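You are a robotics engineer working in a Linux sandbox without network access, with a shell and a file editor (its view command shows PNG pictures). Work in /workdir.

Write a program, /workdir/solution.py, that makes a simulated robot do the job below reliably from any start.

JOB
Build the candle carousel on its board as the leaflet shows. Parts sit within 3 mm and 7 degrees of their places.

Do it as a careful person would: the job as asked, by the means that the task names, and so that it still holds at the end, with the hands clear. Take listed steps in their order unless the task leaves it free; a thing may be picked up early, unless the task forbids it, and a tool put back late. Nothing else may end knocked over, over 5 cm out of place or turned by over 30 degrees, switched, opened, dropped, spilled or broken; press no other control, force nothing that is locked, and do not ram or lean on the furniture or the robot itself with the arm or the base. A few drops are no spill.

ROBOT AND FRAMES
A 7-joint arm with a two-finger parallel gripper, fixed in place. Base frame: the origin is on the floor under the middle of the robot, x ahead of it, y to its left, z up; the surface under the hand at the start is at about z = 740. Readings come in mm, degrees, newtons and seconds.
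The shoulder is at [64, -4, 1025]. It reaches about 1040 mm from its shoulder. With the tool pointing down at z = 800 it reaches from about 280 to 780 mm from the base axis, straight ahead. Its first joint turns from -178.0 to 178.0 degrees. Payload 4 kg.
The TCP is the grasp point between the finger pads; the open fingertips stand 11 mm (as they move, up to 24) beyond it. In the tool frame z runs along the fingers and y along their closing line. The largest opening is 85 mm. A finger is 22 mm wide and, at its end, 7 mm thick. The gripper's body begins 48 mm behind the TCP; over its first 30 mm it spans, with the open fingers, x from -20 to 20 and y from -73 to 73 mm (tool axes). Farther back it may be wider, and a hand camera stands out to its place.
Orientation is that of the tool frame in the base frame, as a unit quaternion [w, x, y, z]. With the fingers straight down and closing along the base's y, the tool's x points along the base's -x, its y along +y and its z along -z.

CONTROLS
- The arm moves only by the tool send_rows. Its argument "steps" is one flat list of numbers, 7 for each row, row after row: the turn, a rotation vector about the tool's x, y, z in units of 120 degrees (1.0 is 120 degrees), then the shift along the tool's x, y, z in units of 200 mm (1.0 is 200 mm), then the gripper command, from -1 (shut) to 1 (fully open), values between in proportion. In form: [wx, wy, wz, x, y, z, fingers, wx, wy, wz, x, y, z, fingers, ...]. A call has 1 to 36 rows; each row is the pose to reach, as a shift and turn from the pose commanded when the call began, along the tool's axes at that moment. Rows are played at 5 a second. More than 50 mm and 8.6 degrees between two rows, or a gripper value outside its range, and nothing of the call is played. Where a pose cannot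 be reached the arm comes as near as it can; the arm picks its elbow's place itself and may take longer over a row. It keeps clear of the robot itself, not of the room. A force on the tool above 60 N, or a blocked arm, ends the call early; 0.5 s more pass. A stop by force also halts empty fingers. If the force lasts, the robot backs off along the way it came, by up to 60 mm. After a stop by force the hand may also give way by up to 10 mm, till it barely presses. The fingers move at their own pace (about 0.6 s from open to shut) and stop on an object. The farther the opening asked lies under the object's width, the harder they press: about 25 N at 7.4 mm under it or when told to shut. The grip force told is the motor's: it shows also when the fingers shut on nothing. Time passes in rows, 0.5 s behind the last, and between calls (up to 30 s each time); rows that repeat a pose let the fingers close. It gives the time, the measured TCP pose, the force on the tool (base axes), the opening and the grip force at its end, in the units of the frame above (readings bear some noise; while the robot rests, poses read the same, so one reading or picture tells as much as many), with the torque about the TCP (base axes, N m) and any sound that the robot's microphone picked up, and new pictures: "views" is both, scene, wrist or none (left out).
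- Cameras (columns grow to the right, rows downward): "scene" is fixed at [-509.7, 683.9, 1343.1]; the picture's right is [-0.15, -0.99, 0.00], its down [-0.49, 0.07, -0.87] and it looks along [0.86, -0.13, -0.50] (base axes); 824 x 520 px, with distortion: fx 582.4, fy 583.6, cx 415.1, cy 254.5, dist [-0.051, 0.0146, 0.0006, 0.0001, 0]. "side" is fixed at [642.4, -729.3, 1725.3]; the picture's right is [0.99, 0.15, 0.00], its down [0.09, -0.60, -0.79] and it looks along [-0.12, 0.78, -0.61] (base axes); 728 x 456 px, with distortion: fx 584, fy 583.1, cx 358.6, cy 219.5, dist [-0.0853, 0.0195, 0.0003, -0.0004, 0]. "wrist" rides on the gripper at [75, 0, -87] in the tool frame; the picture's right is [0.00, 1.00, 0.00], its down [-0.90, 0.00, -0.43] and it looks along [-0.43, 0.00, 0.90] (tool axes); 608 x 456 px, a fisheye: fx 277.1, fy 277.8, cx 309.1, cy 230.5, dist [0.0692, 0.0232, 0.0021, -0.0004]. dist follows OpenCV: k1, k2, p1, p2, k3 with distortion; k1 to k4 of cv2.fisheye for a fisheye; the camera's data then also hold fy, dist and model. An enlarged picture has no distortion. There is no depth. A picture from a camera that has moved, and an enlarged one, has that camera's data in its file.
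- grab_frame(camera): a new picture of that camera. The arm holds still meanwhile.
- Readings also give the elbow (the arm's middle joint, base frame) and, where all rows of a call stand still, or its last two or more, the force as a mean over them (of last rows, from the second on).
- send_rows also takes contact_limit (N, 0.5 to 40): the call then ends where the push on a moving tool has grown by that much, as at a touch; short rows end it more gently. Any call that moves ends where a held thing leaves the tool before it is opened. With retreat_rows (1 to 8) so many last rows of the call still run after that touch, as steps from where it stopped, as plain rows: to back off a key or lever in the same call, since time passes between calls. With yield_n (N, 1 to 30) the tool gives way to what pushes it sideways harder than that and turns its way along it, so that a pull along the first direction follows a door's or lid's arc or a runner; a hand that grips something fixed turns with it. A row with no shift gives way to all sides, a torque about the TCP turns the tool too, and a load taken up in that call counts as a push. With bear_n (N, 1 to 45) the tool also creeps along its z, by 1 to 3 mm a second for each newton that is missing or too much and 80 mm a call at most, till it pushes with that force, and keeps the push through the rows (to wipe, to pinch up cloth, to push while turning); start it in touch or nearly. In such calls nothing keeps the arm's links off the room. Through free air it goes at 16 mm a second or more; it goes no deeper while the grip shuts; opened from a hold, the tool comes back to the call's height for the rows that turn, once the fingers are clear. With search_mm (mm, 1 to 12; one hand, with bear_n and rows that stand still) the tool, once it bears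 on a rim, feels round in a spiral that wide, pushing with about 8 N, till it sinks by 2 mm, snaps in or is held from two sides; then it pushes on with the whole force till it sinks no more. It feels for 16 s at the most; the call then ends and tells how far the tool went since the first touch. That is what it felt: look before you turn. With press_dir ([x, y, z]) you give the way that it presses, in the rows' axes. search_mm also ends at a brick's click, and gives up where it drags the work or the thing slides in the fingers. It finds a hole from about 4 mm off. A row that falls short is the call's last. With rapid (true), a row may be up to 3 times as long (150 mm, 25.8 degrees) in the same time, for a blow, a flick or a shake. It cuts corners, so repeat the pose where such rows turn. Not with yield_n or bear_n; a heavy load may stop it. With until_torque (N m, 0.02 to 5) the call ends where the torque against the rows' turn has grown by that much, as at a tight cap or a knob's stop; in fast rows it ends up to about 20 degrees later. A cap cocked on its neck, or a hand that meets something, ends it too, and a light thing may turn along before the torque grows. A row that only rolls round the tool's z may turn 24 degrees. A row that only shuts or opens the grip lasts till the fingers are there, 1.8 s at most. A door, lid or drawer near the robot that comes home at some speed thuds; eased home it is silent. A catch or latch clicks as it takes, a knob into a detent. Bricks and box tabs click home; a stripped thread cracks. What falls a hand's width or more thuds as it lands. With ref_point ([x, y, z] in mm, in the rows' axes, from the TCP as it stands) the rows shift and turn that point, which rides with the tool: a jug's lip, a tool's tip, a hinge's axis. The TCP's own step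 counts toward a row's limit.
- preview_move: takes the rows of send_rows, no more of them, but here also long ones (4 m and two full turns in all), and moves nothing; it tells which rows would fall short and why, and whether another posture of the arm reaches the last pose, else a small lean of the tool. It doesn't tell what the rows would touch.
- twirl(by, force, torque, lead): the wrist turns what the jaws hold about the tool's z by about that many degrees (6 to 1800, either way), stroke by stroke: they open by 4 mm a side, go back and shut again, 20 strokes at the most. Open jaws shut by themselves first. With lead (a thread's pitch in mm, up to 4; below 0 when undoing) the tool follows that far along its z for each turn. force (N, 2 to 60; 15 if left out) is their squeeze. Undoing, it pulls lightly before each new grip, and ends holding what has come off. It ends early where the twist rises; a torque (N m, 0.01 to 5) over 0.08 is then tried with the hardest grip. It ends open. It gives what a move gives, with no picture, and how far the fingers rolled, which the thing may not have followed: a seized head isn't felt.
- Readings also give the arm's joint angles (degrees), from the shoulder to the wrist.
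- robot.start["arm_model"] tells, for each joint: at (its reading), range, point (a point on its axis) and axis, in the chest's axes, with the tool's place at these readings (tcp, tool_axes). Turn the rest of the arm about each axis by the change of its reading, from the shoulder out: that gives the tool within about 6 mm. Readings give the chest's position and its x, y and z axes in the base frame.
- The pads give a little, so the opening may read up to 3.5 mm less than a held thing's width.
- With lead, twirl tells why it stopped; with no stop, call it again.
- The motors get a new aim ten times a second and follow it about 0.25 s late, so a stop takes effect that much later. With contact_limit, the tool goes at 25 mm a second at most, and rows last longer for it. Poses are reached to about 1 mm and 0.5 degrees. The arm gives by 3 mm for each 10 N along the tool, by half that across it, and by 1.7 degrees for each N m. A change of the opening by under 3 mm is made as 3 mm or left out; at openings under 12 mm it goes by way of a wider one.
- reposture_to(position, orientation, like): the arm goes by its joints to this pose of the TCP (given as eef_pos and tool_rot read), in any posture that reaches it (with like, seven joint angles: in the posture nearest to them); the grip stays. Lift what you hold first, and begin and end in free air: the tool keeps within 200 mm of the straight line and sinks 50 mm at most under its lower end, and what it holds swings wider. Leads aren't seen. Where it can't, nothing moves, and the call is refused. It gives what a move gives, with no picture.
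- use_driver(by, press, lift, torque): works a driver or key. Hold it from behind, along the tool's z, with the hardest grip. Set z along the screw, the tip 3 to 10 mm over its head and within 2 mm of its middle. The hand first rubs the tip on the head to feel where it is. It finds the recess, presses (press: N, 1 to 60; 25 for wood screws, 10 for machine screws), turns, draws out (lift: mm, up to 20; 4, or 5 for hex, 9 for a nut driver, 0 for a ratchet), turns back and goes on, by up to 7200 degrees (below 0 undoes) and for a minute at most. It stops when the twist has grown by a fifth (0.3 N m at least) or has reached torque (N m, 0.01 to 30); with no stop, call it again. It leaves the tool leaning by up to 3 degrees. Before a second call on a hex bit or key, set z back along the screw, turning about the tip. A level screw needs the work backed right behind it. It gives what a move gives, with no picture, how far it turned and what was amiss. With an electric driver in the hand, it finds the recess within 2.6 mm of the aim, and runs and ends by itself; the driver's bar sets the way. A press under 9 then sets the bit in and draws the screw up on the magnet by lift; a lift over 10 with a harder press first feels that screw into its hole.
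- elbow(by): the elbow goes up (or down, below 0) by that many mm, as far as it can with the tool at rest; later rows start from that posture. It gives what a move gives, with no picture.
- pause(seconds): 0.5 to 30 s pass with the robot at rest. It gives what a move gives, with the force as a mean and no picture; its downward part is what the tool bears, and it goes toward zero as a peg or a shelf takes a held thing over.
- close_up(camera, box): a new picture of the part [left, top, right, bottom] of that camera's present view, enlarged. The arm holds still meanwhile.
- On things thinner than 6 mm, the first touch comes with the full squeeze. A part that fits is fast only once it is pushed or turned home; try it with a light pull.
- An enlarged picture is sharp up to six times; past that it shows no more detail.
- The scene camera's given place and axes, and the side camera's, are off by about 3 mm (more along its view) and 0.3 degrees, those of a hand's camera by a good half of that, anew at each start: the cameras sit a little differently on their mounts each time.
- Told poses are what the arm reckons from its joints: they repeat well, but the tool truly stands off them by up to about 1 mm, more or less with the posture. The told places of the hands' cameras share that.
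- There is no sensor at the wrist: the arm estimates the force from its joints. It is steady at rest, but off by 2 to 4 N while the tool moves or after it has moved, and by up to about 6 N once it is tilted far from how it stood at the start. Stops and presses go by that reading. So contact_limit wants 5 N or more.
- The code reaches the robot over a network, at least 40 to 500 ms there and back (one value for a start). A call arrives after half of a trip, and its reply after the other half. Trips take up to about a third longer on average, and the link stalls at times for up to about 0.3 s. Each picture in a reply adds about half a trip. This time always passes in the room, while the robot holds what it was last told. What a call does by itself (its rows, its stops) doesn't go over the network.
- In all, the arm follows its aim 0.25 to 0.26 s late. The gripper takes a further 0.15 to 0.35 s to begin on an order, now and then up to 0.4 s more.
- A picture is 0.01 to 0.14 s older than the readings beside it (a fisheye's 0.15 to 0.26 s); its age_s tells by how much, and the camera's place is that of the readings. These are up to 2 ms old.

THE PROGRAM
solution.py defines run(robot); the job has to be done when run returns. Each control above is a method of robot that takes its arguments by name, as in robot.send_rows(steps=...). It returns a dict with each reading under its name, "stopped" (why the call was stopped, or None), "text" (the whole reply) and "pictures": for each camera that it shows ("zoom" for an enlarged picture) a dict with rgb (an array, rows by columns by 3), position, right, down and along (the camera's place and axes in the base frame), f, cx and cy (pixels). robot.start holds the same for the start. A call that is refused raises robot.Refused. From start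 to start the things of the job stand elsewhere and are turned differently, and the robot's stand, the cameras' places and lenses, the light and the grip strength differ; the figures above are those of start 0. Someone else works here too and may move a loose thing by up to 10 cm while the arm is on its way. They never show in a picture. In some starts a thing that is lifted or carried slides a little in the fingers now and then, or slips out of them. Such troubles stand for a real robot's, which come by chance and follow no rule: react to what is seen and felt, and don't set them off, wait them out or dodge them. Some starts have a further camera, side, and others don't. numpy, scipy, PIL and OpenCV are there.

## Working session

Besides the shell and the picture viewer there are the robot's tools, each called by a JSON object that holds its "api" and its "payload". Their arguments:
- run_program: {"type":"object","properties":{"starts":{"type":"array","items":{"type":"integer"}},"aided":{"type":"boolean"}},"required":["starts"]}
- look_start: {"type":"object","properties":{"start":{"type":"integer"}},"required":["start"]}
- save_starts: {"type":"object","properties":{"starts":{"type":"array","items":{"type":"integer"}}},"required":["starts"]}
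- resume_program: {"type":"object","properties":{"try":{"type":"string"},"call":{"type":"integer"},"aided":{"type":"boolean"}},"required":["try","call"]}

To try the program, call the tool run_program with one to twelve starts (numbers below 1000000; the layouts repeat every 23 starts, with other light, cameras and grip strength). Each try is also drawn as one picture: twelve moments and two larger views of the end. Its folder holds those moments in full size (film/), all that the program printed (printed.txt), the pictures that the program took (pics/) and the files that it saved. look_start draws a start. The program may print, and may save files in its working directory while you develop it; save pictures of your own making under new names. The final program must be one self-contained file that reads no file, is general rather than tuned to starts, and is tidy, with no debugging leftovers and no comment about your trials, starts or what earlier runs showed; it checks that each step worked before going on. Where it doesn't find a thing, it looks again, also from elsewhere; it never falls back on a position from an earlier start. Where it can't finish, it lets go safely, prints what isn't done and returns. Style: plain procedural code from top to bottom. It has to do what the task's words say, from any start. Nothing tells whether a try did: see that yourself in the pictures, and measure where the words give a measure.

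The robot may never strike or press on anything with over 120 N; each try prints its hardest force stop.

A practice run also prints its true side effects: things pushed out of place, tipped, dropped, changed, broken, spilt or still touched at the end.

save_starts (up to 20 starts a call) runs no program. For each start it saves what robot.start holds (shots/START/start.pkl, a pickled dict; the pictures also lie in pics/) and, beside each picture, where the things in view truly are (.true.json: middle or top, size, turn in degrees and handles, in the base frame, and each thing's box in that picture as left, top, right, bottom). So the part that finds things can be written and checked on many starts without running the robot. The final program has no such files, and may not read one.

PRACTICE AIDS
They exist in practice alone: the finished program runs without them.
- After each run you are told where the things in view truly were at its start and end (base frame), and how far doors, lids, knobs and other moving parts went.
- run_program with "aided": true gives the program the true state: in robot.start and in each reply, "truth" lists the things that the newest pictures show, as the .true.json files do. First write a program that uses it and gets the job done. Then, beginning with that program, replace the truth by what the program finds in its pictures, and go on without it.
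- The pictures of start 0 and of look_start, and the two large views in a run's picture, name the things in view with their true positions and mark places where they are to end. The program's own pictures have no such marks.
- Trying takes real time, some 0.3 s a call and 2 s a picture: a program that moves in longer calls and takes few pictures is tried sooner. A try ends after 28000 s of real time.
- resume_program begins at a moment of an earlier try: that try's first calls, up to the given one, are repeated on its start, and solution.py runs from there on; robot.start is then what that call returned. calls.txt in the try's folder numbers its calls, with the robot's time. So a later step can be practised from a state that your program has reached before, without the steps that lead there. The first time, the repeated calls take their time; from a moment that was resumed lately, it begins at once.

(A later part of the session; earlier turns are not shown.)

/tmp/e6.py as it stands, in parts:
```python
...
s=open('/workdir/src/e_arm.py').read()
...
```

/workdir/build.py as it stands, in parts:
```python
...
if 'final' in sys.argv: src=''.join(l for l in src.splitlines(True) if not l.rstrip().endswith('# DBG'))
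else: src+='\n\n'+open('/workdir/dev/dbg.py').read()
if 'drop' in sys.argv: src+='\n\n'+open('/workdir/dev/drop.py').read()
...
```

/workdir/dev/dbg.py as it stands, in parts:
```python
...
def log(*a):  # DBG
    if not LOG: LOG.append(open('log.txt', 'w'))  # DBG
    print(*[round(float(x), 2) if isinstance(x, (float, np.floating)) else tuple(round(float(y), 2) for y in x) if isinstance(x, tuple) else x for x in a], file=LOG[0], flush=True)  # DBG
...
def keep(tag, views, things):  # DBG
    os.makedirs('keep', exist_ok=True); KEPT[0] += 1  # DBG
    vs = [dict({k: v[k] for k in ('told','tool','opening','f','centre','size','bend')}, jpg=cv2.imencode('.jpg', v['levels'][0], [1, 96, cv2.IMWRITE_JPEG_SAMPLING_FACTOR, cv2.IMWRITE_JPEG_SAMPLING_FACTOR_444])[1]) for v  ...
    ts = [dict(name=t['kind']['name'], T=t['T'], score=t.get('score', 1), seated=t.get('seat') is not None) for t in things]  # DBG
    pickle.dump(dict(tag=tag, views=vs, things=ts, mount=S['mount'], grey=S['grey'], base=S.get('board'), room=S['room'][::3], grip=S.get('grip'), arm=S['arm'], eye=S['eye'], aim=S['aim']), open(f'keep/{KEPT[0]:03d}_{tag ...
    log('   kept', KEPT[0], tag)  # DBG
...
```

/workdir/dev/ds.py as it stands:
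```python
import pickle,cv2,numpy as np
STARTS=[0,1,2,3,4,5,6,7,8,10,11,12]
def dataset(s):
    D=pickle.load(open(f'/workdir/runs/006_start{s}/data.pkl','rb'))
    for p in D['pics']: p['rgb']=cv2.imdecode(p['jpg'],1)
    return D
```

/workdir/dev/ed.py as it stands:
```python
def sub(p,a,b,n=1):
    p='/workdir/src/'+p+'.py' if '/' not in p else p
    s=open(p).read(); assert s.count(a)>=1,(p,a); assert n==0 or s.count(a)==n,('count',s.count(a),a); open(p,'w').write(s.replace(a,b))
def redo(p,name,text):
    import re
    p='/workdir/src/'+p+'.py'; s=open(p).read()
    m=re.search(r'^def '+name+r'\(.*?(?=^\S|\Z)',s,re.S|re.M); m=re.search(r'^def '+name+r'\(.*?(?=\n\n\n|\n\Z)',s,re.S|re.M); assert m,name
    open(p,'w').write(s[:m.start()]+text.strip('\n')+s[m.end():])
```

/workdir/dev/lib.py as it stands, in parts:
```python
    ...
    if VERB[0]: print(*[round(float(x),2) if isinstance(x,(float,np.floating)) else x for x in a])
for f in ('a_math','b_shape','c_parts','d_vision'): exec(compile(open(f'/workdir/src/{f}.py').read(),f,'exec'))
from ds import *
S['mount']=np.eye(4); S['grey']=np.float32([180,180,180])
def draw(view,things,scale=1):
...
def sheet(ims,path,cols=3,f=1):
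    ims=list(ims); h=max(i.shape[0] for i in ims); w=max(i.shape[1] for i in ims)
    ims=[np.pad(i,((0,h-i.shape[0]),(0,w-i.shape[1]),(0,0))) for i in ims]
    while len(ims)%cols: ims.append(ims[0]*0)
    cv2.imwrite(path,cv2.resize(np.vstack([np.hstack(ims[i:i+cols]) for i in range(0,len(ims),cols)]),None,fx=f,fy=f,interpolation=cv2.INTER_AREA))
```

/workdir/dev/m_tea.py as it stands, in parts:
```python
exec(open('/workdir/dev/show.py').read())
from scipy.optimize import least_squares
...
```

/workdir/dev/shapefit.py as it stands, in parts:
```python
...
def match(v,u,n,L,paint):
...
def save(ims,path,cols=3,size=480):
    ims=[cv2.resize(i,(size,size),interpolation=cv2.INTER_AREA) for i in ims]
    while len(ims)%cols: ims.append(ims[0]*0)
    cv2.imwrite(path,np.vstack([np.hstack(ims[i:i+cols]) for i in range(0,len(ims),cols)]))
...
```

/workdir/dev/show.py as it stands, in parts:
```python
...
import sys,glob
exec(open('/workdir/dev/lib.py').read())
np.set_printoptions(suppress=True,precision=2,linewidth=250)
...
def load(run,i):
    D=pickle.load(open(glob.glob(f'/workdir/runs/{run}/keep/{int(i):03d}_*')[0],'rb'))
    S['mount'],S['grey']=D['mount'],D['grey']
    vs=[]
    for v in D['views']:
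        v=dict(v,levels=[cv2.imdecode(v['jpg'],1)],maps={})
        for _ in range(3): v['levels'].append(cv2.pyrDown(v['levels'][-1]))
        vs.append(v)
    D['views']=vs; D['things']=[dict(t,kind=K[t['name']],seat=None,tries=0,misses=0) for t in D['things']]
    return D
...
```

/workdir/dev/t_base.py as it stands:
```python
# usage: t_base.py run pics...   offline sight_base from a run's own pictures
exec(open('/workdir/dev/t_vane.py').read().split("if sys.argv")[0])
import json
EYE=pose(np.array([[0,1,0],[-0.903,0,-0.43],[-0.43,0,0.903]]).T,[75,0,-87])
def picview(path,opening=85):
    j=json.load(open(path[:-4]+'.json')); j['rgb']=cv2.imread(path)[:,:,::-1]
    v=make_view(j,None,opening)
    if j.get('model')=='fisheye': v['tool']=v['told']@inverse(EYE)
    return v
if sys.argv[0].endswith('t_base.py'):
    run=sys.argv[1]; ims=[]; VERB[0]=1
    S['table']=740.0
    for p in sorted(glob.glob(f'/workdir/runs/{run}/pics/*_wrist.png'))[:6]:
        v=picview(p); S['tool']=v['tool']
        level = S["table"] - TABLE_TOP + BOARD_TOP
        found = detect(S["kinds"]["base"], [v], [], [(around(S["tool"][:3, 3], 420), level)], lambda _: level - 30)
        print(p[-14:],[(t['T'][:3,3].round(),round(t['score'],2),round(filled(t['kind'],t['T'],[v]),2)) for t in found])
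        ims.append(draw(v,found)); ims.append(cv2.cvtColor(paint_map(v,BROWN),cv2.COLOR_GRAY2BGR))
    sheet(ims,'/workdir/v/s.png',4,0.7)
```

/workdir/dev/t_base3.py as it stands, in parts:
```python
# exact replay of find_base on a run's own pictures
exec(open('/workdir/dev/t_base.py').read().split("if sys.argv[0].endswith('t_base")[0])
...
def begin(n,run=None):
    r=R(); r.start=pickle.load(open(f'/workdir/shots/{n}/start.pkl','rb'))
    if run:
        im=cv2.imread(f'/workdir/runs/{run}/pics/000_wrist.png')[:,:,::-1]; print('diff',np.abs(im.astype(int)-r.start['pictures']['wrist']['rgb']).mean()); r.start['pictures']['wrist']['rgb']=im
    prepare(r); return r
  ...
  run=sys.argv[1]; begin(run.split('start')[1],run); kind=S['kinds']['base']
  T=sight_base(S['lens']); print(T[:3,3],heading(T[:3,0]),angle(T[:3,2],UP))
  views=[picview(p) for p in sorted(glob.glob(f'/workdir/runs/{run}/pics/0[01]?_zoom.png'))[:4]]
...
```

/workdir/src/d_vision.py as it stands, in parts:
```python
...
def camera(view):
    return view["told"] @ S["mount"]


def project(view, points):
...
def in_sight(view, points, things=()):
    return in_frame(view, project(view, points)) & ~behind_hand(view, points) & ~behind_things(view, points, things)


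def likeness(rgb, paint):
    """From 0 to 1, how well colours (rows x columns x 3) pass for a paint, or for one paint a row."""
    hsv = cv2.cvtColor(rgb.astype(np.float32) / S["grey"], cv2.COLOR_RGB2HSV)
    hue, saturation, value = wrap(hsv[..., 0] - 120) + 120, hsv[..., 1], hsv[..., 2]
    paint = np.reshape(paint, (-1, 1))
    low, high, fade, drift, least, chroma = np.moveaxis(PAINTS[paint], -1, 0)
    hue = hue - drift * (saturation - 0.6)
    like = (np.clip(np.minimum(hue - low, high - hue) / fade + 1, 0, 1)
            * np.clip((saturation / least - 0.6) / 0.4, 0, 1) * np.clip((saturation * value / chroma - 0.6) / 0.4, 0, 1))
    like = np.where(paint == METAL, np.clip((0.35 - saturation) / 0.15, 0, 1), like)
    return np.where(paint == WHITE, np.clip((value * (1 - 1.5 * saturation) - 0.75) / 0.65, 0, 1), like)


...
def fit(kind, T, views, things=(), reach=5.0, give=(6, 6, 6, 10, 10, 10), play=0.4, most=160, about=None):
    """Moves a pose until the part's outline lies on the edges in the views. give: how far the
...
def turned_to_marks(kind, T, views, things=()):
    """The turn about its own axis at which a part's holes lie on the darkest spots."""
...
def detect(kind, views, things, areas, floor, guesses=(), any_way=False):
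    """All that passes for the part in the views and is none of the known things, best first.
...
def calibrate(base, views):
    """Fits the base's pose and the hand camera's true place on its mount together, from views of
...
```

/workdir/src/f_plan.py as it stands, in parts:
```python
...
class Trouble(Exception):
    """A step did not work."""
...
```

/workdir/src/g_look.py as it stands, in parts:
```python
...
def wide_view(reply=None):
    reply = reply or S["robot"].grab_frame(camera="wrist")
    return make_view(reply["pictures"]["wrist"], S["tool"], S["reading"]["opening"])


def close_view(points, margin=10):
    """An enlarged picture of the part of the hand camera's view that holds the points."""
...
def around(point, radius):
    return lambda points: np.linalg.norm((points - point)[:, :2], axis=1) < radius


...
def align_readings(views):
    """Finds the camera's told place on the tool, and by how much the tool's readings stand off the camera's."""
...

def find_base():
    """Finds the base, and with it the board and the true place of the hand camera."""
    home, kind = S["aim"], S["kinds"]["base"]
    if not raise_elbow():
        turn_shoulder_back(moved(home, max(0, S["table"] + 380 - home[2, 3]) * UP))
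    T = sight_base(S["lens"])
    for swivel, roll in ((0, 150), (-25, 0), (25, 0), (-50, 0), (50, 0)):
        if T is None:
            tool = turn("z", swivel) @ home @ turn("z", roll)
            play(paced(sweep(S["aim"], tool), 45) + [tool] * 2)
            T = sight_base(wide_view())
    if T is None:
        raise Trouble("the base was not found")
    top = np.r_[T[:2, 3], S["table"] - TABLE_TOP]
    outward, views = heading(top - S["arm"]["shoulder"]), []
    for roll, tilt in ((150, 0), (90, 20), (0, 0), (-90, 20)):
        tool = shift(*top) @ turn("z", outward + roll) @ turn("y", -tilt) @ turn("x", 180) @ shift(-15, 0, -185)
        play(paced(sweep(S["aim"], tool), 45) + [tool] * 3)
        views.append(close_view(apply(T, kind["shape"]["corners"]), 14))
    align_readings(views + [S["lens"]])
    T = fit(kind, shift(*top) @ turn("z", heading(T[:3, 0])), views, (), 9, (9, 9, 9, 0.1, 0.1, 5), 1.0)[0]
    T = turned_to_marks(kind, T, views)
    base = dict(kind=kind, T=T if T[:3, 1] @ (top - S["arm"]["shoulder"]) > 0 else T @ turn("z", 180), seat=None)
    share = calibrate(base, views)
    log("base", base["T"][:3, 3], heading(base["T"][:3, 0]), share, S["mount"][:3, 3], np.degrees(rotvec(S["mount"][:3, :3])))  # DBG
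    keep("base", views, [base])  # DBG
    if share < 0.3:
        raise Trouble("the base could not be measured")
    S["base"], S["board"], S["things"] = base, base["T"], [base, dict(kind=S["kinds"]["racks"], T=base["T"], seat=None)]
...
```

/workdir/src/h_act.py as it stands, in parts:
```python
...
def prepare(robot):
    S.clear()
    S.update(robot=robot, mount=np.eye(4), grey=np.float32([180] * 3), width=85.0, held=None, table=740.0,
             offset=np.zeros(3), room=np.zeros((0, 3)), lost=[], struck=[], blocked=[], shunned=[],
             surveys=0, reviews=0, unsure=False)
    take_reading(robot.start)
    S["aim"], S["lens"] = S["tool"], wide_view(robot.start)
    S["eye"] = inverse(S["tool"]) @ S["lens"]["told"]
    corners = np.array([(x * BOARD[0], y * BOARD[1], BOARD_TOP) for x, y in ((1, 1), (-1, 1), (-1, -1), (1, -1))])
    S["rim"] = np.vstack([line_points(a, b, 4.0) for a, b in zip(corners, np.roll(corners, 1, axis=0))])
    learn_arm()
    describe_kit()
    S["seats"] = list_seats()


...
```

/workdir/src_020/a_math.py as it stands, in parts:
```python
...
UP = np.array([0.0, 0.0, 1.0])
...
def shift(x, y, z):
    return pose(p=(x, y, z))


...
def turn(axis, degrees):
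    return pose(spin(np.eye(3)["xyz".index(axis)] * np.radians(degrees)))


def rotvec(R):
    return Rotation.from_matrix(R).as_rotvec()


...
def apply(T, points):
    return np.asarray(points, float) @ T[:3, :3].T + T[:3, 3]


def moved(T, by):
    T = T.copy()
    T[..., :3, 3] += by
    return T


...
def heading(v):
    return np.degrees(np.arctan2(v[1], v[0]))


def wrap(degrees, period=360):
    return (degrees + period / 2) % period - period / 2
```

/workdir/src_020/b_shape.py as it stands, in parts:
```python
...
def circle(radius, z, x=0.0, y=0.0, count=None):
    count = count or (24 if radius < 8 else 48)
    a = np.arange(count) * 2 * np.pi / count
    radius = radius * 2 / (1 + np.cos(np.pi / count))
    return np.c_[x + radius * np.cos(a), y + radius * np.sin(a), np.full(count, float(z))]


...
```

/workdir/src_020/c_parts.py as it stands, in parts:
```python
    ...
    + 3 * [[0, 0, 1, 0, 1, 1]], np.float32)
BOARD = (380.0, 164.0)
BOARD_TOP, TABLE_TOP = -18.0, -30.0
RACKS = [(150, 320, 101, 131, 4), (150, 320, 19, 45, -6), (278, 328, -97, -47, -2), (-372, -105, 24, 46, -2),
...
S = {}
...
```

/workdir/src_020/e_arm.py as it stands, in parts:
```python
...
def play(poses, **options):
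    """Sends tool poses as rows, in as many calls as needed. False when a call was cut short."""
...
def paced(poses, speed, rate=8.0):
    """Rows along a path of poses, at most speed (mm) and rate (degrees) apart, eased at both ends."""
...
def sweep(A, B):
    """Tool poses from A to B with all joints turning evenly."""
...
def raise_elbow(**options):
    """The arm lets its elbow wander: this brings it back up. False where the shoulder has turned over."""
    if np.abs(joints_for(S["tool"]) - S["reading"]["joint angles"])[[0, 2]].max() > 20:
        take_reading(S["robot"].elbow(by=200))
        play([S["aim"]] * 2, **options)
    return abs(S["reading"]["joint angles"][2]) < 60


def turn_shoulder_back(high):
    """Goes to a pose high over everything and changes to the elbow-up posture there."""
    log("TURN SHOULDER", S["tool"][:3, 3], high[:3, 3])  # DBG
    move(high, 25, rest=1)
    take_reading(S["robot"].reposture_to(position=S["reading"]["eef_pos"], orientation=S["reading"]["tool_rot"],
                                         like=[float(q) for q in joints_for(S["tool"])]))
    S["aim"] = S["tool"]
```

{"api": "save_starts", "payload": {"starts": [1078,1079,1080,1081,1082,1083,1084,1085,1086,1087,1088,1089,1090,1091,1092,1093,1094,1095,1096,1097]}}

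```text
shots/1078: start.pkl, pics/000_scene.true.json, pics/000_wrist.true.json, pics/000_side.true.json
shots/1079: start.pkl, pics/000_scene.true.json, pics/000_wrist.true.json, pics/000_side.true.json
shots/1080: start.pkl, pics/000_scene.true.json, pics/000_wrist.true.json, pics/000_side.true.json
shots/1081: start.pkl, pics/000_scene.true.json, pics/000_wrist.true.json, pics/000_side.true.json
shots/1082: start.pkl, pics/000_scene.true.json, pics/000_wrist.true.json, pics/000_side.true.json
shots/1083: start.pkl, pics/000_scene.true.json, pics/000_wrist.true.json, pics/000_side.true.json
shots/1084: start.pkl, pics/000_scene.true.json, pics/000_wrist.true.json, pics/000_side.true.json
shots/1085: start.pkl, pics/000_scene.true.json, pics/000_wrist.true.json, pics/000_side.true.json
shots/1086: start.pkl, pics/000_scene.true.json, pics/000_wrist.true.json, pics/000_side.true.json
shots/1087: start.pkl, pics/000_scene.true.json, pics/000_wrist.true.json, pics/000_side.true.json
shots/1088: start.pkl, pics/000_scene.true.json, pics/000_wrist.true.json, pics/000_side.true.json
shots/1089: start.pkl, pics/000_scene.true.json, pics/000_wrist.true.json, pics/000_side.true.json
shots/1090: start.pkl, pics/000_scene.true.json, pics/000_wrist.true.json, pics/000_side.true.json
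shots/1091: start.pkl, pics/000_scene.true.json, pics/000_wrist.true.json, pics/000_side.true.json
shots/1092: start.pkl, pics/000_scene.true.json, pics/000_wrist.true.json, pics/000_side.true.json
shots/1093: start.pkl, pics/000_scene.true.json, pics/000_wrist.true.json, pics/000_side.true.json
shots/1094: start.pkl, pics/000_scene.true.json, pics/000_wrist.true.json, pics/000_side.true.json
shots/1095: start.pkl, pics/000_scene.true.json, pics/000_wrist.true.json, pics/000_side.true.json
shots/1096: start.pkl, pics/000_scene.true.json, pics/000_wrist.true.json, pics/000_side.true.json
shots/1097: start.pkl, pics/000_scene.true.json, pics/000_wrist.true.json, pics/000_side.true.json
```

{"api": "save_starts", "payload": {"starts": [1098,1099,1100,1101,1102,1103,1104,1105,1106,1107,1108,1109,1110,1111,1112,1113,1114,1115,1116,1117]}}

```text
shots/1098: start.pkl, pics/000_scene.true.json, pics/000_wrist.true.json, pics/000_side.true.json
shots/1099: start.pkl, pics/000_scene.true.json, pics/000_wrist.true.json, pics/000_side.true.json
shots/1100: start.pkl, pics/000_scene.true.json, pics/000_wrist.true.json, pics/000_side.true.json
shots/1101: start.pkl, pics/000_scene.true.json, pics/000_wrist.true.json, pics/000_side.true.json
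shots/1102: start.pkl, pics/000_scene.true.json, pics/000_wrist.true.json, pics/000_side.true.json
shots/1103: start.pkl, pics/000_scene.true.json, pics/000_wrist.true.json, pics/000_side.true.json
shots/1104: start.pkl, pics/000_scene.true.json, pics/000_wrist.true.json, pics/000_side.true.json
shots/1105: start.pkl, pics/000_scene.true.json, pics/000_wrist.true.json, pics/000_side.true.json
shots/1106: start.pkl, pics/000_scene.true.json, pics/000_wrist.true.json, pics/000_side.true.json
shots/1107: start.pkl, pics/000_scene.true.json, pics/000_wrist.true.json, pics/000_side.true.json
shots/1108: start.pkl, pics/000_scene.true.json, pics/000_wrist.true.json, pics/000_side.true.json
shots/1109: start.pkl, pics/000_scene.true.json, pics/000_wrist.true.json, pics/000_side.true.json
shots/1110: start.pkl, pics/000_scene.true.json, pics/000_wrist.true.json, pics/000_side.true.json
shots/1111: start.pkl, pics/000_scene.true.json, pics/000_wrist.true.json, pics/000_side.true.json
shots/1112: start.pkl, pics/000_scene.true.json, pics/000_wrist.true.json, pics/000_side.true.json
shots/1113: start.pkl, pics/000_scene.true.json, pics/000_wrist.true.json, pics/000_side.true.json
shots/1114: start.pkl, pics/000_scene.true.json, pics/000_wrist.true.json, pics/000_side.true.json
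shots/1115: start.pkl, pics/000_scene.true.json, pics/000_wrist.true.json, pics/000_side.true.json
shots/1116: start.pkl, pics/000_scene.true.json, pics/000_wrist.true.json, pics/000_side.true.json
shots/1117: start.pkl, pics/000_scene.true.json, pics/000_wrist.true.json, pics/000_side.true.json
```

```bash
cd /workdir; cat > dev/t_cast.py <<'E'
exec(open('/workdir/dev/t_base3.py').read().split("if sys.argv[0].endswith('t_base3")[0])
import re,os
BASES={}
for f in glob.glob('/workdir/runs/01[2-9]_start*/log.txt'):
    for l in open(f,errors='ignore'):
        m=re.match(r'base \[(.*?)\] (\S+)',l)
        if m: BASES.setdefault(int(f.split('start')[1].split('/')[0])%23,[]).append([*map(float,m[1].split()),float(m[2])]); break
BASES={k:np.median(v,0) for k,v in BASES.items()}
def true_base(n): b=BASES[n%23]; return shift(b[0],b[1],770)@turn('z',b[3])
def colours(v,B):
    g=np.stack(np.meshgrid(np.arange(-370,370,8.),np.arange(-155,155,8.),[-18.]),-1).reshape(-1,3); g=g[np.hypot(g[:,0],g[:,1])>110]
    out=[]
    for P in (g,np.vstack([circle(r,0) for r in (20,35,80,85)])):
        X=apply(B,P); X=X[in_sight(v,X)]; p=project(v,X).astype(int)
        out.append(np.median(v['levels'][0][p[:,1],p[:,0]],0) if len(p)>20 else np.full(3,np.nan))
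    return out
if sys.argv[0].endswith('t_cast.py'):
    print(len(BASES)); rows=[]
    for d in sorted(glob.glob('/workdir/shots/*')+glob.glob('/workdir/runs/0[12]*_start*')):
        n=int(re.search(r'(\d+)$',d)[1])
        if any(r[0]==n for r in rows) or not os.path.exists(d+'/pics/000_wrist.png') or n%23 not in BASES: continue
        v=picview(d+'/pics/000_wrist.png'); g,b=colours(v,true_base(n))
        if np.isnan(g[0]): print('no board',n); continue
        hb=cv2.cvtColor(np.float32([[b]])/255,cv2.COLOR_RGB2HSV)[0,0]; hn=cv2.cvtColor(np.float32([[b/g]]),cv2.COLOR_RGB2HSV)[0,0]
        rows.append((n,g.mean(),g[0]/g[1],g[2]/g[1],wrap(hb[0]),hb[1],wrap(hn[0]),hn[1]))
    A=np.array(rows); np.save('/workdir/dev/cast.npy',A); print(len(A))
    for k,name in enumerate(('level','r/g','b/g','hue','sat','hue n','sat n'),1): print(name,np.nanpercentile(A[:,k],[0,2,10,50,90,98,100]))
    o=np.argsort(-np.hypot(A[:,2]-np.median(A[:,2]),A[:,3]-np.median(A[:,3]))); print(A[o[:22]])
E
python dev/t_cast.py
```

```text
23
218
level [141.   151.   160.78 179.5  200.17 223.91 246.83]
r/g [0.71 0.93 0.96 1.   1.04 1.07 1.1 ]
b/g [0.85 0.9  0.91 0.95 0.98 1.01 1.09]
hue [11.58 17.82 19.42 21.51 22.95 24.63 35.08]
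sat [0.19 0.23 0.36 0.51 0.58 0.61 0.63]
hue n [-5.9   7.74 15.77 18.98 20.52 21.15 22.3 ]
sat n [0.1  0.16 0.32 0.48 0.56 0.58 0.61]
[[ 144.    218.      0.71    1.09   35.08    0.31   18.18    0.55]
 [1015.    171.33    0.84    1.     26.84    0.39   18.05    0.49]
 [1020.    227.67    0.88    1.05   25.16    0.49   21.28    0.57]
 [ 143.    165.      1.08    0.85   20.53    0.63   18.36    0.53]
 [ 145.    176.      1.1     0.92   16.67    0.29    8.18    0.15]
 [1048.    167.      0.94    1.02   20.77    0.51   19.3     0.55]
 [1029.    182.33    0.93    1.01   20.4     0.44   17.91    0.48]
 [1000.    157.      1.08    0.9    21.53    0.52   20.33    0.42]
 [1075.    172.      1.09    0.93   18.46    0.49   18.15    0.4 ]
 [1104.    204.67    0.99    1.02     nan     nan     nan     nan]
 [  14.    167.67    0.94    1.     20.19    0.52   18.04    0.55]
 [  12.    203.      0.94    0.99   23.52    0.5    20.44    0.53]
 [ 133.    194.67    0.94    0.98   22.15    0.51   18.98    0.54]
 [1017.    169.33    1.07    0.92   20.45    0.53   19.68    0.45]
 [1018.    184.67    0.93    0.93   23.81    0.55   18.52    0.55]
 [  40.    158.33    1.06    0.91   24.21    0.45   22.3     0.35]
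 [1055.    188.83    0.94    0.99   23.33    0.54   20.51    0.56]
 [  10.    165.      1.04    0.89   22.      0.47   17.35    0.38]
 [1080.    177.33    0.96    1.     21.36    0.53   19.62    0.55]
 [ 115.    164.67    1.07    0.93     nan     nan     nan     nan]
 [1058.    195.33    0.98    1.01   20.      0.53   19.59    0.55]
 [1036.    151.      1.05    0.9    20.77    0.28    5.06    0.16]]
```

```bash
cd /workdir && cat > dev/t_cast2.py <<'E'
exec(open('/workdir/dev/t_cast.py').read().split("if sys.argv[0].endswith('t_cast")[0])
for run in ('020_start144','020_start145','020_start143'):
    n=int(run.split('start')[1]); out=[]
    for p in sorted(glob.glob(f'/workdir/runs/{run}/pics/???_wrist.png'))[:60:3 if n!=144 else 1]:
        g,b=colours(picview(p),true_base(n)); out.append(f"{g.mean():.0f}:{g[0]/g[1]:.2f},{g[2]/g[1]:.2f}")
    print(run,*out)
ims=[]
for n in (144,1015,1020,1036):
    for c in ('wrist','scene','side'):
        im=cv2.imread(f'/workdir/shots/{n}/pics/000_{c}.png'); ims.append(cv2.resize(im,(500,340),interpolation=cv2.INTER_AREA))
sheet(ims,'/workdir/v/s.png',3)
E
python dev/t_cast2.py
```

```text
020_start144 218:0.71,1.09 191:0.74,1.10 188:0.68,1.15 176:0.74,1.09 218:0.72,1.10 180:0.74,1.10
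020_start145 176:1.10,0.92 192:0.96,0.96 179:1.03,0.93 176:1.10,0.87 180:1.01,0.95 204:0.97,0.97 177:1.07,0.91 165:1.07,0.89 175:1.03,0.84 170:1.04,0.96 157:1.08,0.95 149:1.04,0.86 156:1.08,0.89 152:1.09,0.88 171:1.02,0.91 188:0.99,0.93 162:1.11,0.91 184:1.05,0.83 160:0.95,0.97 165:1.07,0.96
020_start143 165:1.08,0.85 186:1.09,0.88 130:1.19,0.81 175:1.06,0.91 177:1.11,0.90 144:1.17,0.87 148:1.16,0.84 193:1.09,0.90 174:1.06,0.91 157:1.01,0.82 170:1.04,0.91 156:0.97,0.91 175:1.04,0.91 155:0.93,0.91 189:1.07,0.91 143:1.14,0.86 165:1.11,0.87 147:1.11,0.85 159:1.11,0.88 147:1.11,0.87
```

View /workdir/v/s.png

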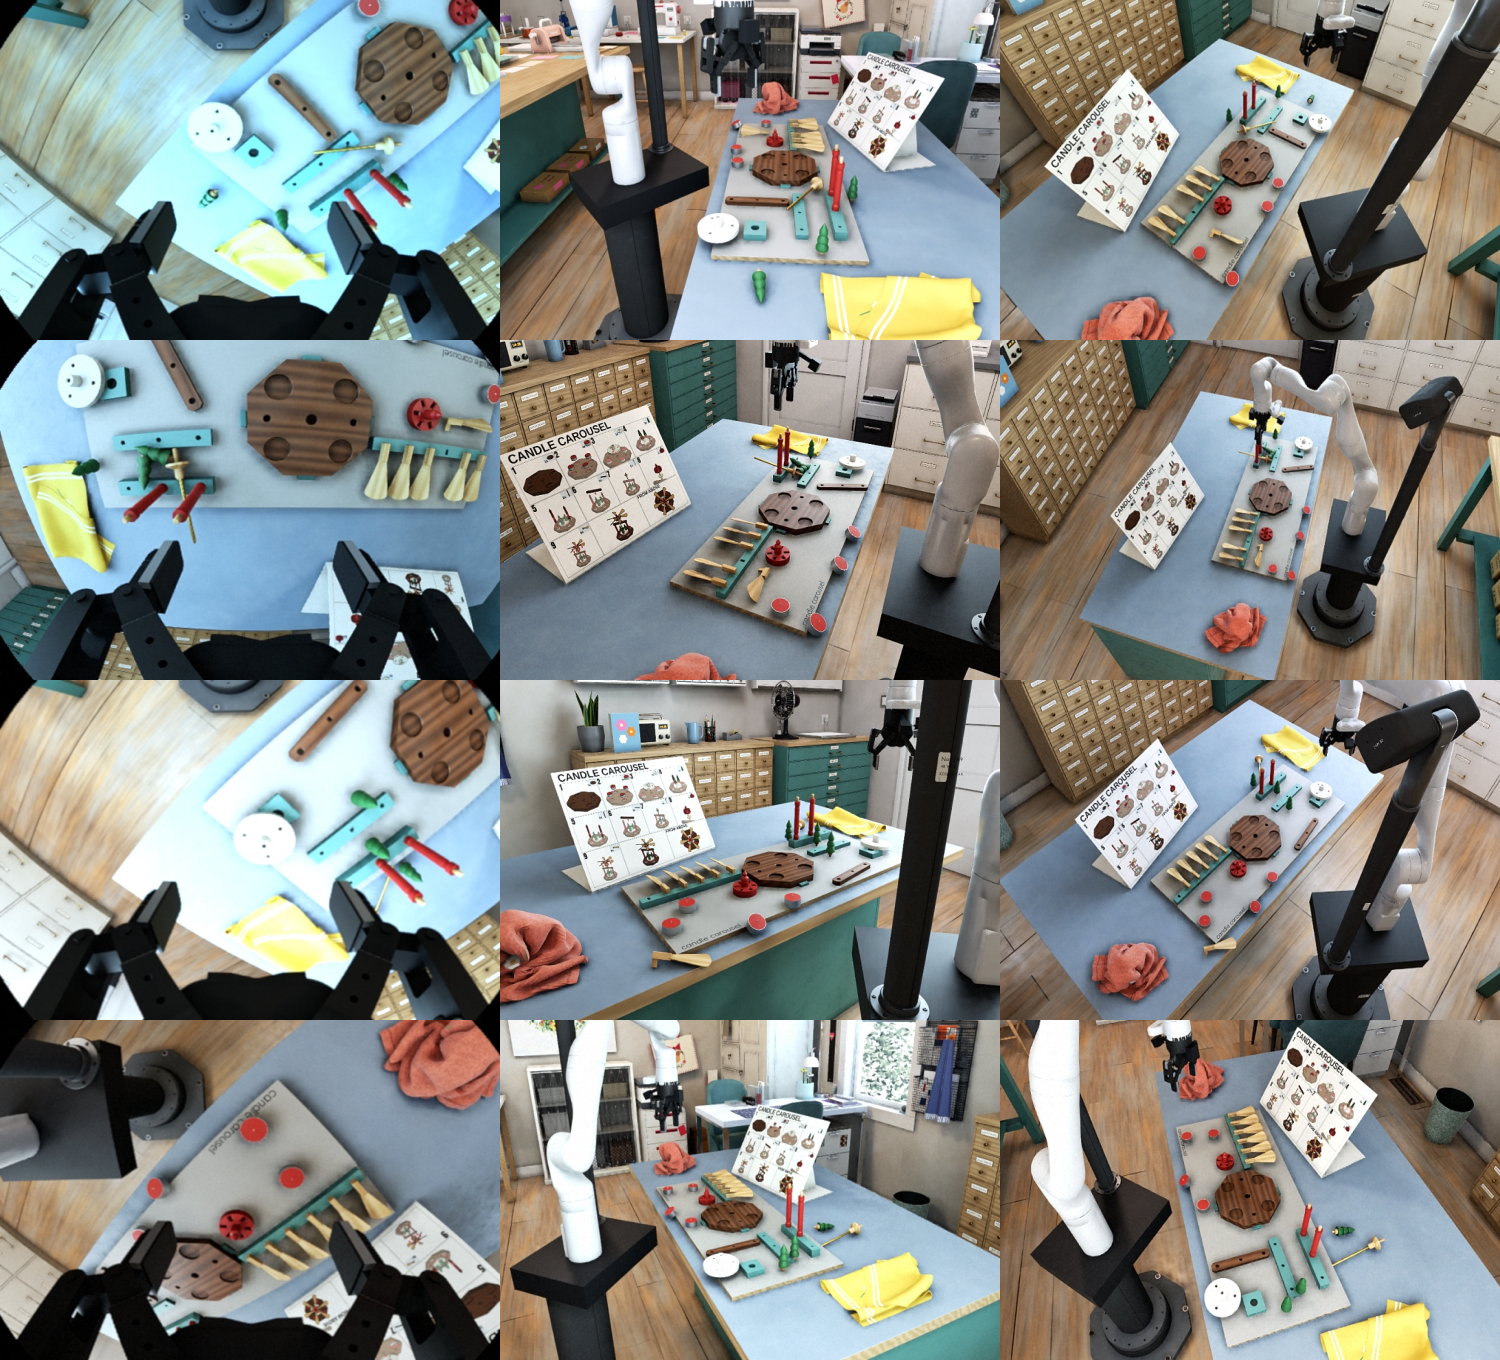

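```bash
cd /workdir && grep -n 'S\["grey"\]' src/*.py | cut -c1-170; python - <<'E'
exec(open('dev/ed.py').read())
sub('d_vision','''def likeness(rgb, paint):
    """From 0 to 1, how well colours (rows x columns x 3) pass for a paint, or for one paint a row."""
    hsv = cv2.cvtColor(rgb.astype(np.float32) / S["grey"], cv2.COLOR_RGB2HSV)
''','''def balanced(rgb):
    """Colours without the camera's cast, 1 being a middling grey. What is burnt out stays white."""
    rgb = rgb.astype(np.float32)
    burnt = np.clip((rgb - 225) / 30, 0, 1)
    return np.minimum(rgb / S["cast"] + burnt * np.maximum(255 - 255 / S["cast"], 0), 255) / 180


def likeness(rgb, paint):
    """From 0 to 1, how well colours (rows x columns x 3) pass for a paint, or for one paint a row."""
    hsv = cv2.cvtColor(balanced(rgb), cv2.COLOR_RGB2HSV)
''')
sub('h_act','grey=np.float32([180] * 3)','cast=CASTS[0]')
sub('c_parts','BOARD = (380.0, 164.0)\n','''CASTS = np.array([  # how a camera may show grey: true, then too cold, warm, green or purple
    [1, 1, 1], [0.88, 1.04, 1.08], [1.12, 0.96, 0.92], [0.76, 1.07, 1.17], [1.24, 0.93, 0.83], [0.96, 1.08, 0.96],
    [1.04, 0.92, 1.04], [0.64, 1.1, 1.26]], np.float32)
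BOARD = (380.0, 164.0)
''')
redo('g_look','sight_base','''
def sight_base(view, cast):
    """A rough pose of the base in a list, if a view from above the table shows it under this colour cast."""
    S["cast"], view["maps"], level = cast, {}, S["table"] - TABLE_TOP + BOARD_TOP
    found = detect(S["kinds"]["base"], [view], [], [(around(view["tool"][:3, 3], 420), level)], lambda _: level - 30)
    return [thing["T"] for thing in found[:1] if thing["score"] > 0.6]


def base_sightings(home):
    """Yields rough poses of the base: from the first picture, then from other places, at last under other casts."""
    views = [S["lens"]]
    yield from sight_base(views[0], CASTS[0])
    for swivel, roll in ((0, 150), (-25, 0), (25, 0), (-50, 0), (50, 0)):
        tool = turn("z", swivel) @ home @ turn("z", roll)
        play(paced(sweep(S["aim"], tool), 45) + [tool] * 2)
        views.append(wide_view())
        yield from sight_base(views[-1], CASTS[0])
    for cast, view in itertools.product(CASTS[1:], views):
        yield from sight_base(view, cast)


def fit_base(T, views):
    """The base as close views show it, or None. Also takes the camera's cast from the grey board round the base."""
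    kind, S["mount"] = S["kinds"]["base"], np.eye(4)
    for reach in (25, 9):
        T = fit(kind, T, views, (), reach, (reach, reach, 9, 0.1, 0.1, 0.6 * reach), 1.0)[0]
    board = apply(T, np.vstack([circle(r, BOARD_TOP) for r in (112, 125)]))
    pixels = [project(v, board[in_sight(v, board)]).astype(int) for v in views]
    grey = np.vstack([v["levels"][0][p[:, 1], p[:, 0]] for v, p in zip(views, pixels)])
    if len(grey) < 20:
        return None
    S["cast"] = np.float32(np.median(grey, axis=0) + 1) / np.float32(np.median(grey, axis=0).mean() + 1)
    base = dict(kind=kind, T=T, seat=None)
    for _ in range(2):
        T = turned_to_marks(kind, base["T"], views)
        base["T"] = T if T[:3, 1] @ (T[:3, 3] - S["arm"]["shoulder"]) > 0 else T @ turn("z", 180)
        share = calibrate(base, views)
    log("base", base["T"][:3, 3], heading(base["T"][:3, 0]), share, S["mount"][:3, 3], np.degrees(rotvec(S["mount"][:3, :3])), S["cast"])  # DBG
    keep("base", views, [base])  # DBG
    return base if share > 0.6 else None
''')
redo('g_look','find_base','''
def find_base():
    """Finds the base, and with it the board and the true place and colours of the hand camera."""
    home = S["aim"]
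    if not raise_elbow():
        turn_shoulder_back(moved(home, max(0, S["table"] + 380 - home[2, 3]) * UP))
    for T in base_sightings(home):
        top = np.r_[T[:2, 3], S["table"] - TABLE_TOP]
        outward, views = heading(top - S["arm"]["shoulder"]), []
        for roll, tilt in ((150, 0), (90, 20), (0, 0), (-90, 20)):
            tool = shift(*top) @ turn("z", outward + roll) @ turn("y", -tilt) @ turn("x", 180) @ shift(-15, 0, -185)
            play(paced(sweep(S["aim"], tool), 45) + [tool] * 3)
            views.append(close_view(apply(T, S["kinds"]["base"]["shape"]["corners"]), 14))
        base = fit_base(shift(*top) @ turn("z", heading(T[:3, 0])), views)
        if base:
            align_readings(views + [S["lens"]])
            S["base"], S["board"] = base, base["T"]
            S["things"] = [base, dict(kind=S["kinds"]["racks"], T=base["T"], seat=None)]
            return
    raise Trouble("the base was not found")
''')
sub('/workdir/dev/dbg.py',"grey=S['grey']","grey=S['cast']*180")
sub('/workdir/dev/lib.py',"S['grey']=np.float32([180,180,180])","S['cast']=np.float32([1,1,1])")
sub('/workdir/dev/show.py',"S['mount'],S['grey']=D['mount'],D['grey']","S['mount'],S['cast']=D['mount'],np.float32(D['grey']/180)")
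E
cat > dev/t_base4.py <<'E'
# fit_base from perturbed first guesses
exec(open('/workdir/dev/t_cast.py').read().split("if sys.argv[0].endswith('t_cast")[0])
rng=np.random.default_rng(0); begin(145)
for run in sys.argv[1:]:
    D=load(run,1); B=D['things'][0]['T']; S['arm']=D['arm']; old=S['cast'].copy(); out=[]; t0=time.time()
    for r in (0,16,24,32):
        a=rng.uniform(0,6.28); S['cast']=CASTS[0]
        T=shift(B[0,3]+r*np.cos(a),B[1,3]+r*np.sin(a),770)@turn('z',heading(B[:3,0])+45*rng.integers(4)+rng.uniform(-8,8)*(r>0))
        b=fit_base(T,D['views'])
        out.append('none' if b is None else f"{np.linalg.norm(b['T'][:2,3]-B[:2,3]):.2f},{b['T'][2,3]-B[2,3]:.2f}/{wrap(heading(b['T'][:3,0])-heading(B[:3,0])):.1f}")
        if r==0: c=S['cast'].copy(); dm=S['mount'][:3,3]-D['mount'][:3,3]
    print(run,*out,'cast',old,c,'dm',dm,round(time.time()-t0),flush=True)
E
python dev/t_base4.py $(cd runs; ls -d 019_* 018_* 017_*)
```

```text
src/d_vision.py:85:    hsv = cv2.cvtColor(rgb.astype(np.float32) / S["grey"], cv2.COLOR_RGB2HSV)
src/g_look.py:79:    S["grey"] = np.float32(180 * np.clip(grey / grey.mean(), 0.92, 1.08))
017_start101 0.01,-0.02/-0.0 0.01,-0.02/0.0 0.01,-0.02/0.0 0.01,-0.02/0.0 cast [1. 1. 1.] [0.98 1.01 1.01] dm [-0.02  0.01 -0.  ] 4
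017_start103 0.00,0.01/0.0 0.00,0.00/0.0 0.00,0.00/0.0 0.00,0.00/0.0 cast [1. 1. 1.] [1.   1.01 0.99] dm [-0.01  0.   -0.02] 4
017_start105 0.00,-0.00/0.0 0.00,-0.00/0.0 0.00,-0.01/0.0 0.00,-0.01/0.0 cast [1. 1. 1.] [1.   1.01 0.98] dm [ 0.   -0.01  0.01] 4
017_start107 0.00,-0.02/-0.0 0.00,-0.02/-0.0 0.01,-0.02/-0.0 0.00,-0.02/-0.0 cast [1. 1. 1.] [0.99 1.01 1.  ] dm [ 0.03 -0.    0.02] 3
017_start109 0.00,0.01/-0.0 0.00,0.01/-0.0 0.00,0.01/-0.0 0.00,0.01/-0.0 cast [1. 1. 1.] [1.   1.   0.99] dm [ 0.   -0.02 -0.01] 3
017_start111 0.01,-0.04/0.0 0.01,-0.03/0.0 0.01,-0.04/0.0 0.01,-0.04/0.0 cast [1. 1. 1.] [0.96 1.01 1.03] dm [0.06 0.03 0.04] 3
017_start20 0.00,-0.00/0.0 0.00,-0.00/0.0 0.00,-0.00/0.0 0.00,-0.00/0.0 cast [1. 1. 1.] [1.01 1.   0.99] dm [0.01 0.   0.01] 3
017_start21 0.01,-0.00/0.0 0.01,-0.00/0.0 0.01,-0.00/0.0 0.01,0.00/0.0 cast [1. 1. 1.] [0.99 1.01 1.  ] dm [ 0.02  0.01 -0.01] 3
017_start22 0.01,0.00/-0.0 0.00,0.00/-0.0 0.00,-0.00/-0.0 0.01,0.00/-0.0 cast [1. 1. 1.] [1.01 1.01 0.98] dm [ 0.01  0.01 -0.  ] 3
017_start95 0.00,0.00/0.0 0.00,0.00/0.0 0.00,0.00/0.0 14.95,0.79/-44.9 cast [1. 1. 1.] [0.98 1.03 1.  ] dm [ 0.02 -0.01 -0.  ] 3
017_start97 0.00,-0.01/-0.0 0.00,-0.00/-0.0 0.00,-0.01/-0.0 0.00,-0.01/-0.0 cast [1. 1. 1.] [0.97 1.01 1.02] dm [ 0.   -0.    0.01] 4
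017_start99 0.00,-0.00/-0.0 0.00,-0.00/-0.0 0.00,-0.01/-0.0 30.52,3.85/-52.5 cast [1. 1. 1.] [1.02 1.02 0.96] dm [ 0.   -0.03  0.01] 3
018_start112 0.00,-0.00/0.0 0.00,-0.01/0.0 0.01,-0.01/0.0 0.01,-0.01/0.0 cast [1. 1. 1.] [1.04 1.   0.95] dm [0.01 0.01 0.01] 4
018_start113 0.00,-0.02/-0.0 0.00,-0.01/-0.0 0.00,-0.02/-0.0 0.00,-0.01/-0.0 cast [1. 1. 1.] [1.   1.03 0.97] dm [ 0.01 -0.01  0.03] 4
018_start114 0.01,-0.00/-0.0 0.01,-0.00/-0.0 0.01,-0.00/-0.0 0.01,-0.00/-0.0 cast [1. 1. 1.] [0.99 1.01 1.  ] dm [-0.01 -0.02  0.01] 3
018_start115 0.00,0.01/-0.0 0.00,0.01/-0.0 0.00,0.01/-0.0 0.00,0.01/-0.0 cast [1. 1. 1.] [1.01 1.02 0.97] dm [-0.    0.03 -0.01] 2
018_start116 0.00,-0.01/-0.0 0.00,-0.01/-0.0 0.00,-0.01/-0.0 0.00,-0.01/-0.0 cast [1. 1. 1.] [1.04 1.   0.96] dm [ 0.   -0.01  0.  ] 3
018_start117 0.01,-0.02/-0.0 0.01,-0.02/-0.0 0.01,-0.02/-0.0 0.01,-0.02/-0.0 cast [1. 1. 1.] [0.99 1.02 0.99] dm [0.   0.02 0.02] 4
018_start118 0.00,-0.03/0.0 0.01,-0.03/0.0 0.00,-0.03/0.0 0.01,-0.04/-0.0 cast [1. 1. 1.] [0.99 1.   1.  ] dm [0.01 0.01 0.03] 3
018_start119 0.00,0.00/-0.0 0.00,-0.00/0.0 0.00,-0.00/0.0 36.75,0.61/0.2 cast [1. 1. 1.] [0.98 1.01 1.01] dm [-0.01 -0.02 -0.  ] 3
018_start120 0.01,-0.02/-0.0 0.01,-0.00/-0.0 0.01,-0.02/-0.0 12.93,-0.77/45.1 cast [1. 1. 1.] [0.96 1.01 1.03] dm [0.03 0.03 0.01] 3
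018_start121 0.00,-0.00/0.0 0.00,-0.00/0.0 0.00,-0.00/0.0 0.02,-0.05/90.0 cast [1. 1. 1.] [0.99 1.01 1.  ] dm [ 0.   -0.01  0.01] 3
018_start122 0.00,-0.00/-0.0 0.00,-0.01/-0.0 0.00,-0.00/-0.0 0.03,-0.01/-45.0 cast [1. 1. 1.] [1.   1.01 0.99] dm [0.04 0.01 0.01] 4
018_start20 0.00,-0.01/-0.0 0.00,-0.01/0.0 0.00,-0.01/-0.0 0.00,-0.01/0.0 cast [1. 1. 1.] [1.01 1.01 0.98] dm [0.   0.02 0.01] 4
019_start122 0.00,-0.01/-0.0 0.00,-0.01/-0.0 0.00,-0.01/-0.0 0.00,-0.01/-0.0 cast [1. 1. 1.] [0.99 1.02 1.  ] dm [-0.   -0.01  0.  ] 3
019_start123 0.01,0.01/-0.0 0.01,-0.00/-0.0 0.01,0.01/-0.0 0.01,0.00/-0.0 cast [1. 1. 1.] [1.   1.02 0.99] dm [ 0.02 -0.02 -0.02] 4
019_start124 0.01,-0.00/0.0 0.01,-0.00/0.0 0.01,-0.00/0.0 0.01,-0.00/0.0 cast [1. 1. 1.] [1.   1.01 1.  ] dm [ 0.    0.02 -0.  ] 4
019_start125 0.01,-0.01/-0.0 0.00,-0.01/-0.0 0.00,-0.01/-0.0 17.22,-9.47/13.3 cast [1. 1. 1.] [0.99 1.   1.  ] dm [-0.02 -0.01  0.01] 4
019_start126 0.00,0.00/-0.0 0.00,0.00/-0.0 0.00,0.00/-0.0 24.35,0.26/89.7 cast [1. 1. 1.] [0.98 1.02 1.  ] dm [-0.01 -0.02 -0.  ] 4
019_start127 0.00,-0.01/-0.0 0.00,-0.01/-0.0 0.00,-0.01/-0.0 0.00,-0.01/-0.0 cast [1. 1. 1.] [1.03 1.02 0.96] dm [0.01 0.   0.01] 4
019_start128 0.01,-0.01/-0.0 0.01,-0.01/-0.0 0.01,-0.01/-0.0 14.81,0.70/-45.0 cast [1. 1. 1.] [0.97 1.02 1.01] dm [0.02 0.02 0.01] 4
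019_start129 0.03,0.01/0.0 0.03,0.01/0.0 0.03,0.01/0.0 0.02,0.01/0.0 cast [1. 1. 1.] [0.96 1.01 1.03] dm [-0.01  0.01 -0.05] 4
019_start130 0.00,0.00/-0.0 0.00,0.00/0.0 0.00,0.00/0.0 0.00,0.00/0.0 cast [1. 1. 1.] [0.98 1.01 1.01] dm [-0.    0.01 -0.01] 4
019_start131 0.00,0.02/-0.0 0.00,0.02/-0.0 0.00,0.02/-0.0 0.00,0.02/-0.0 cast [1. 1. 1.] [0.99 1.01 1.  ] dm [-0.01  0.01 -0.02] 4
019_start132 0.00,-0.00/-0.0 0.00,-0.00/-0.0 0.00,-0.00/-0.0 0.00,-0.00/-0.0 cast [1. 1. 1.] [1.   1.01 0.99] dm [ 0.02 -0.    0.  ] 3
019_start133 0.01,-0.02/0.0 0.01,-0.02/0.0 0.01,-0.02/-0.0 0.01,-0.02/0.0 cast [1. 1. 1.] [0.96 1.02 1.03] dm [0.02 0.06 0.01] 3
```

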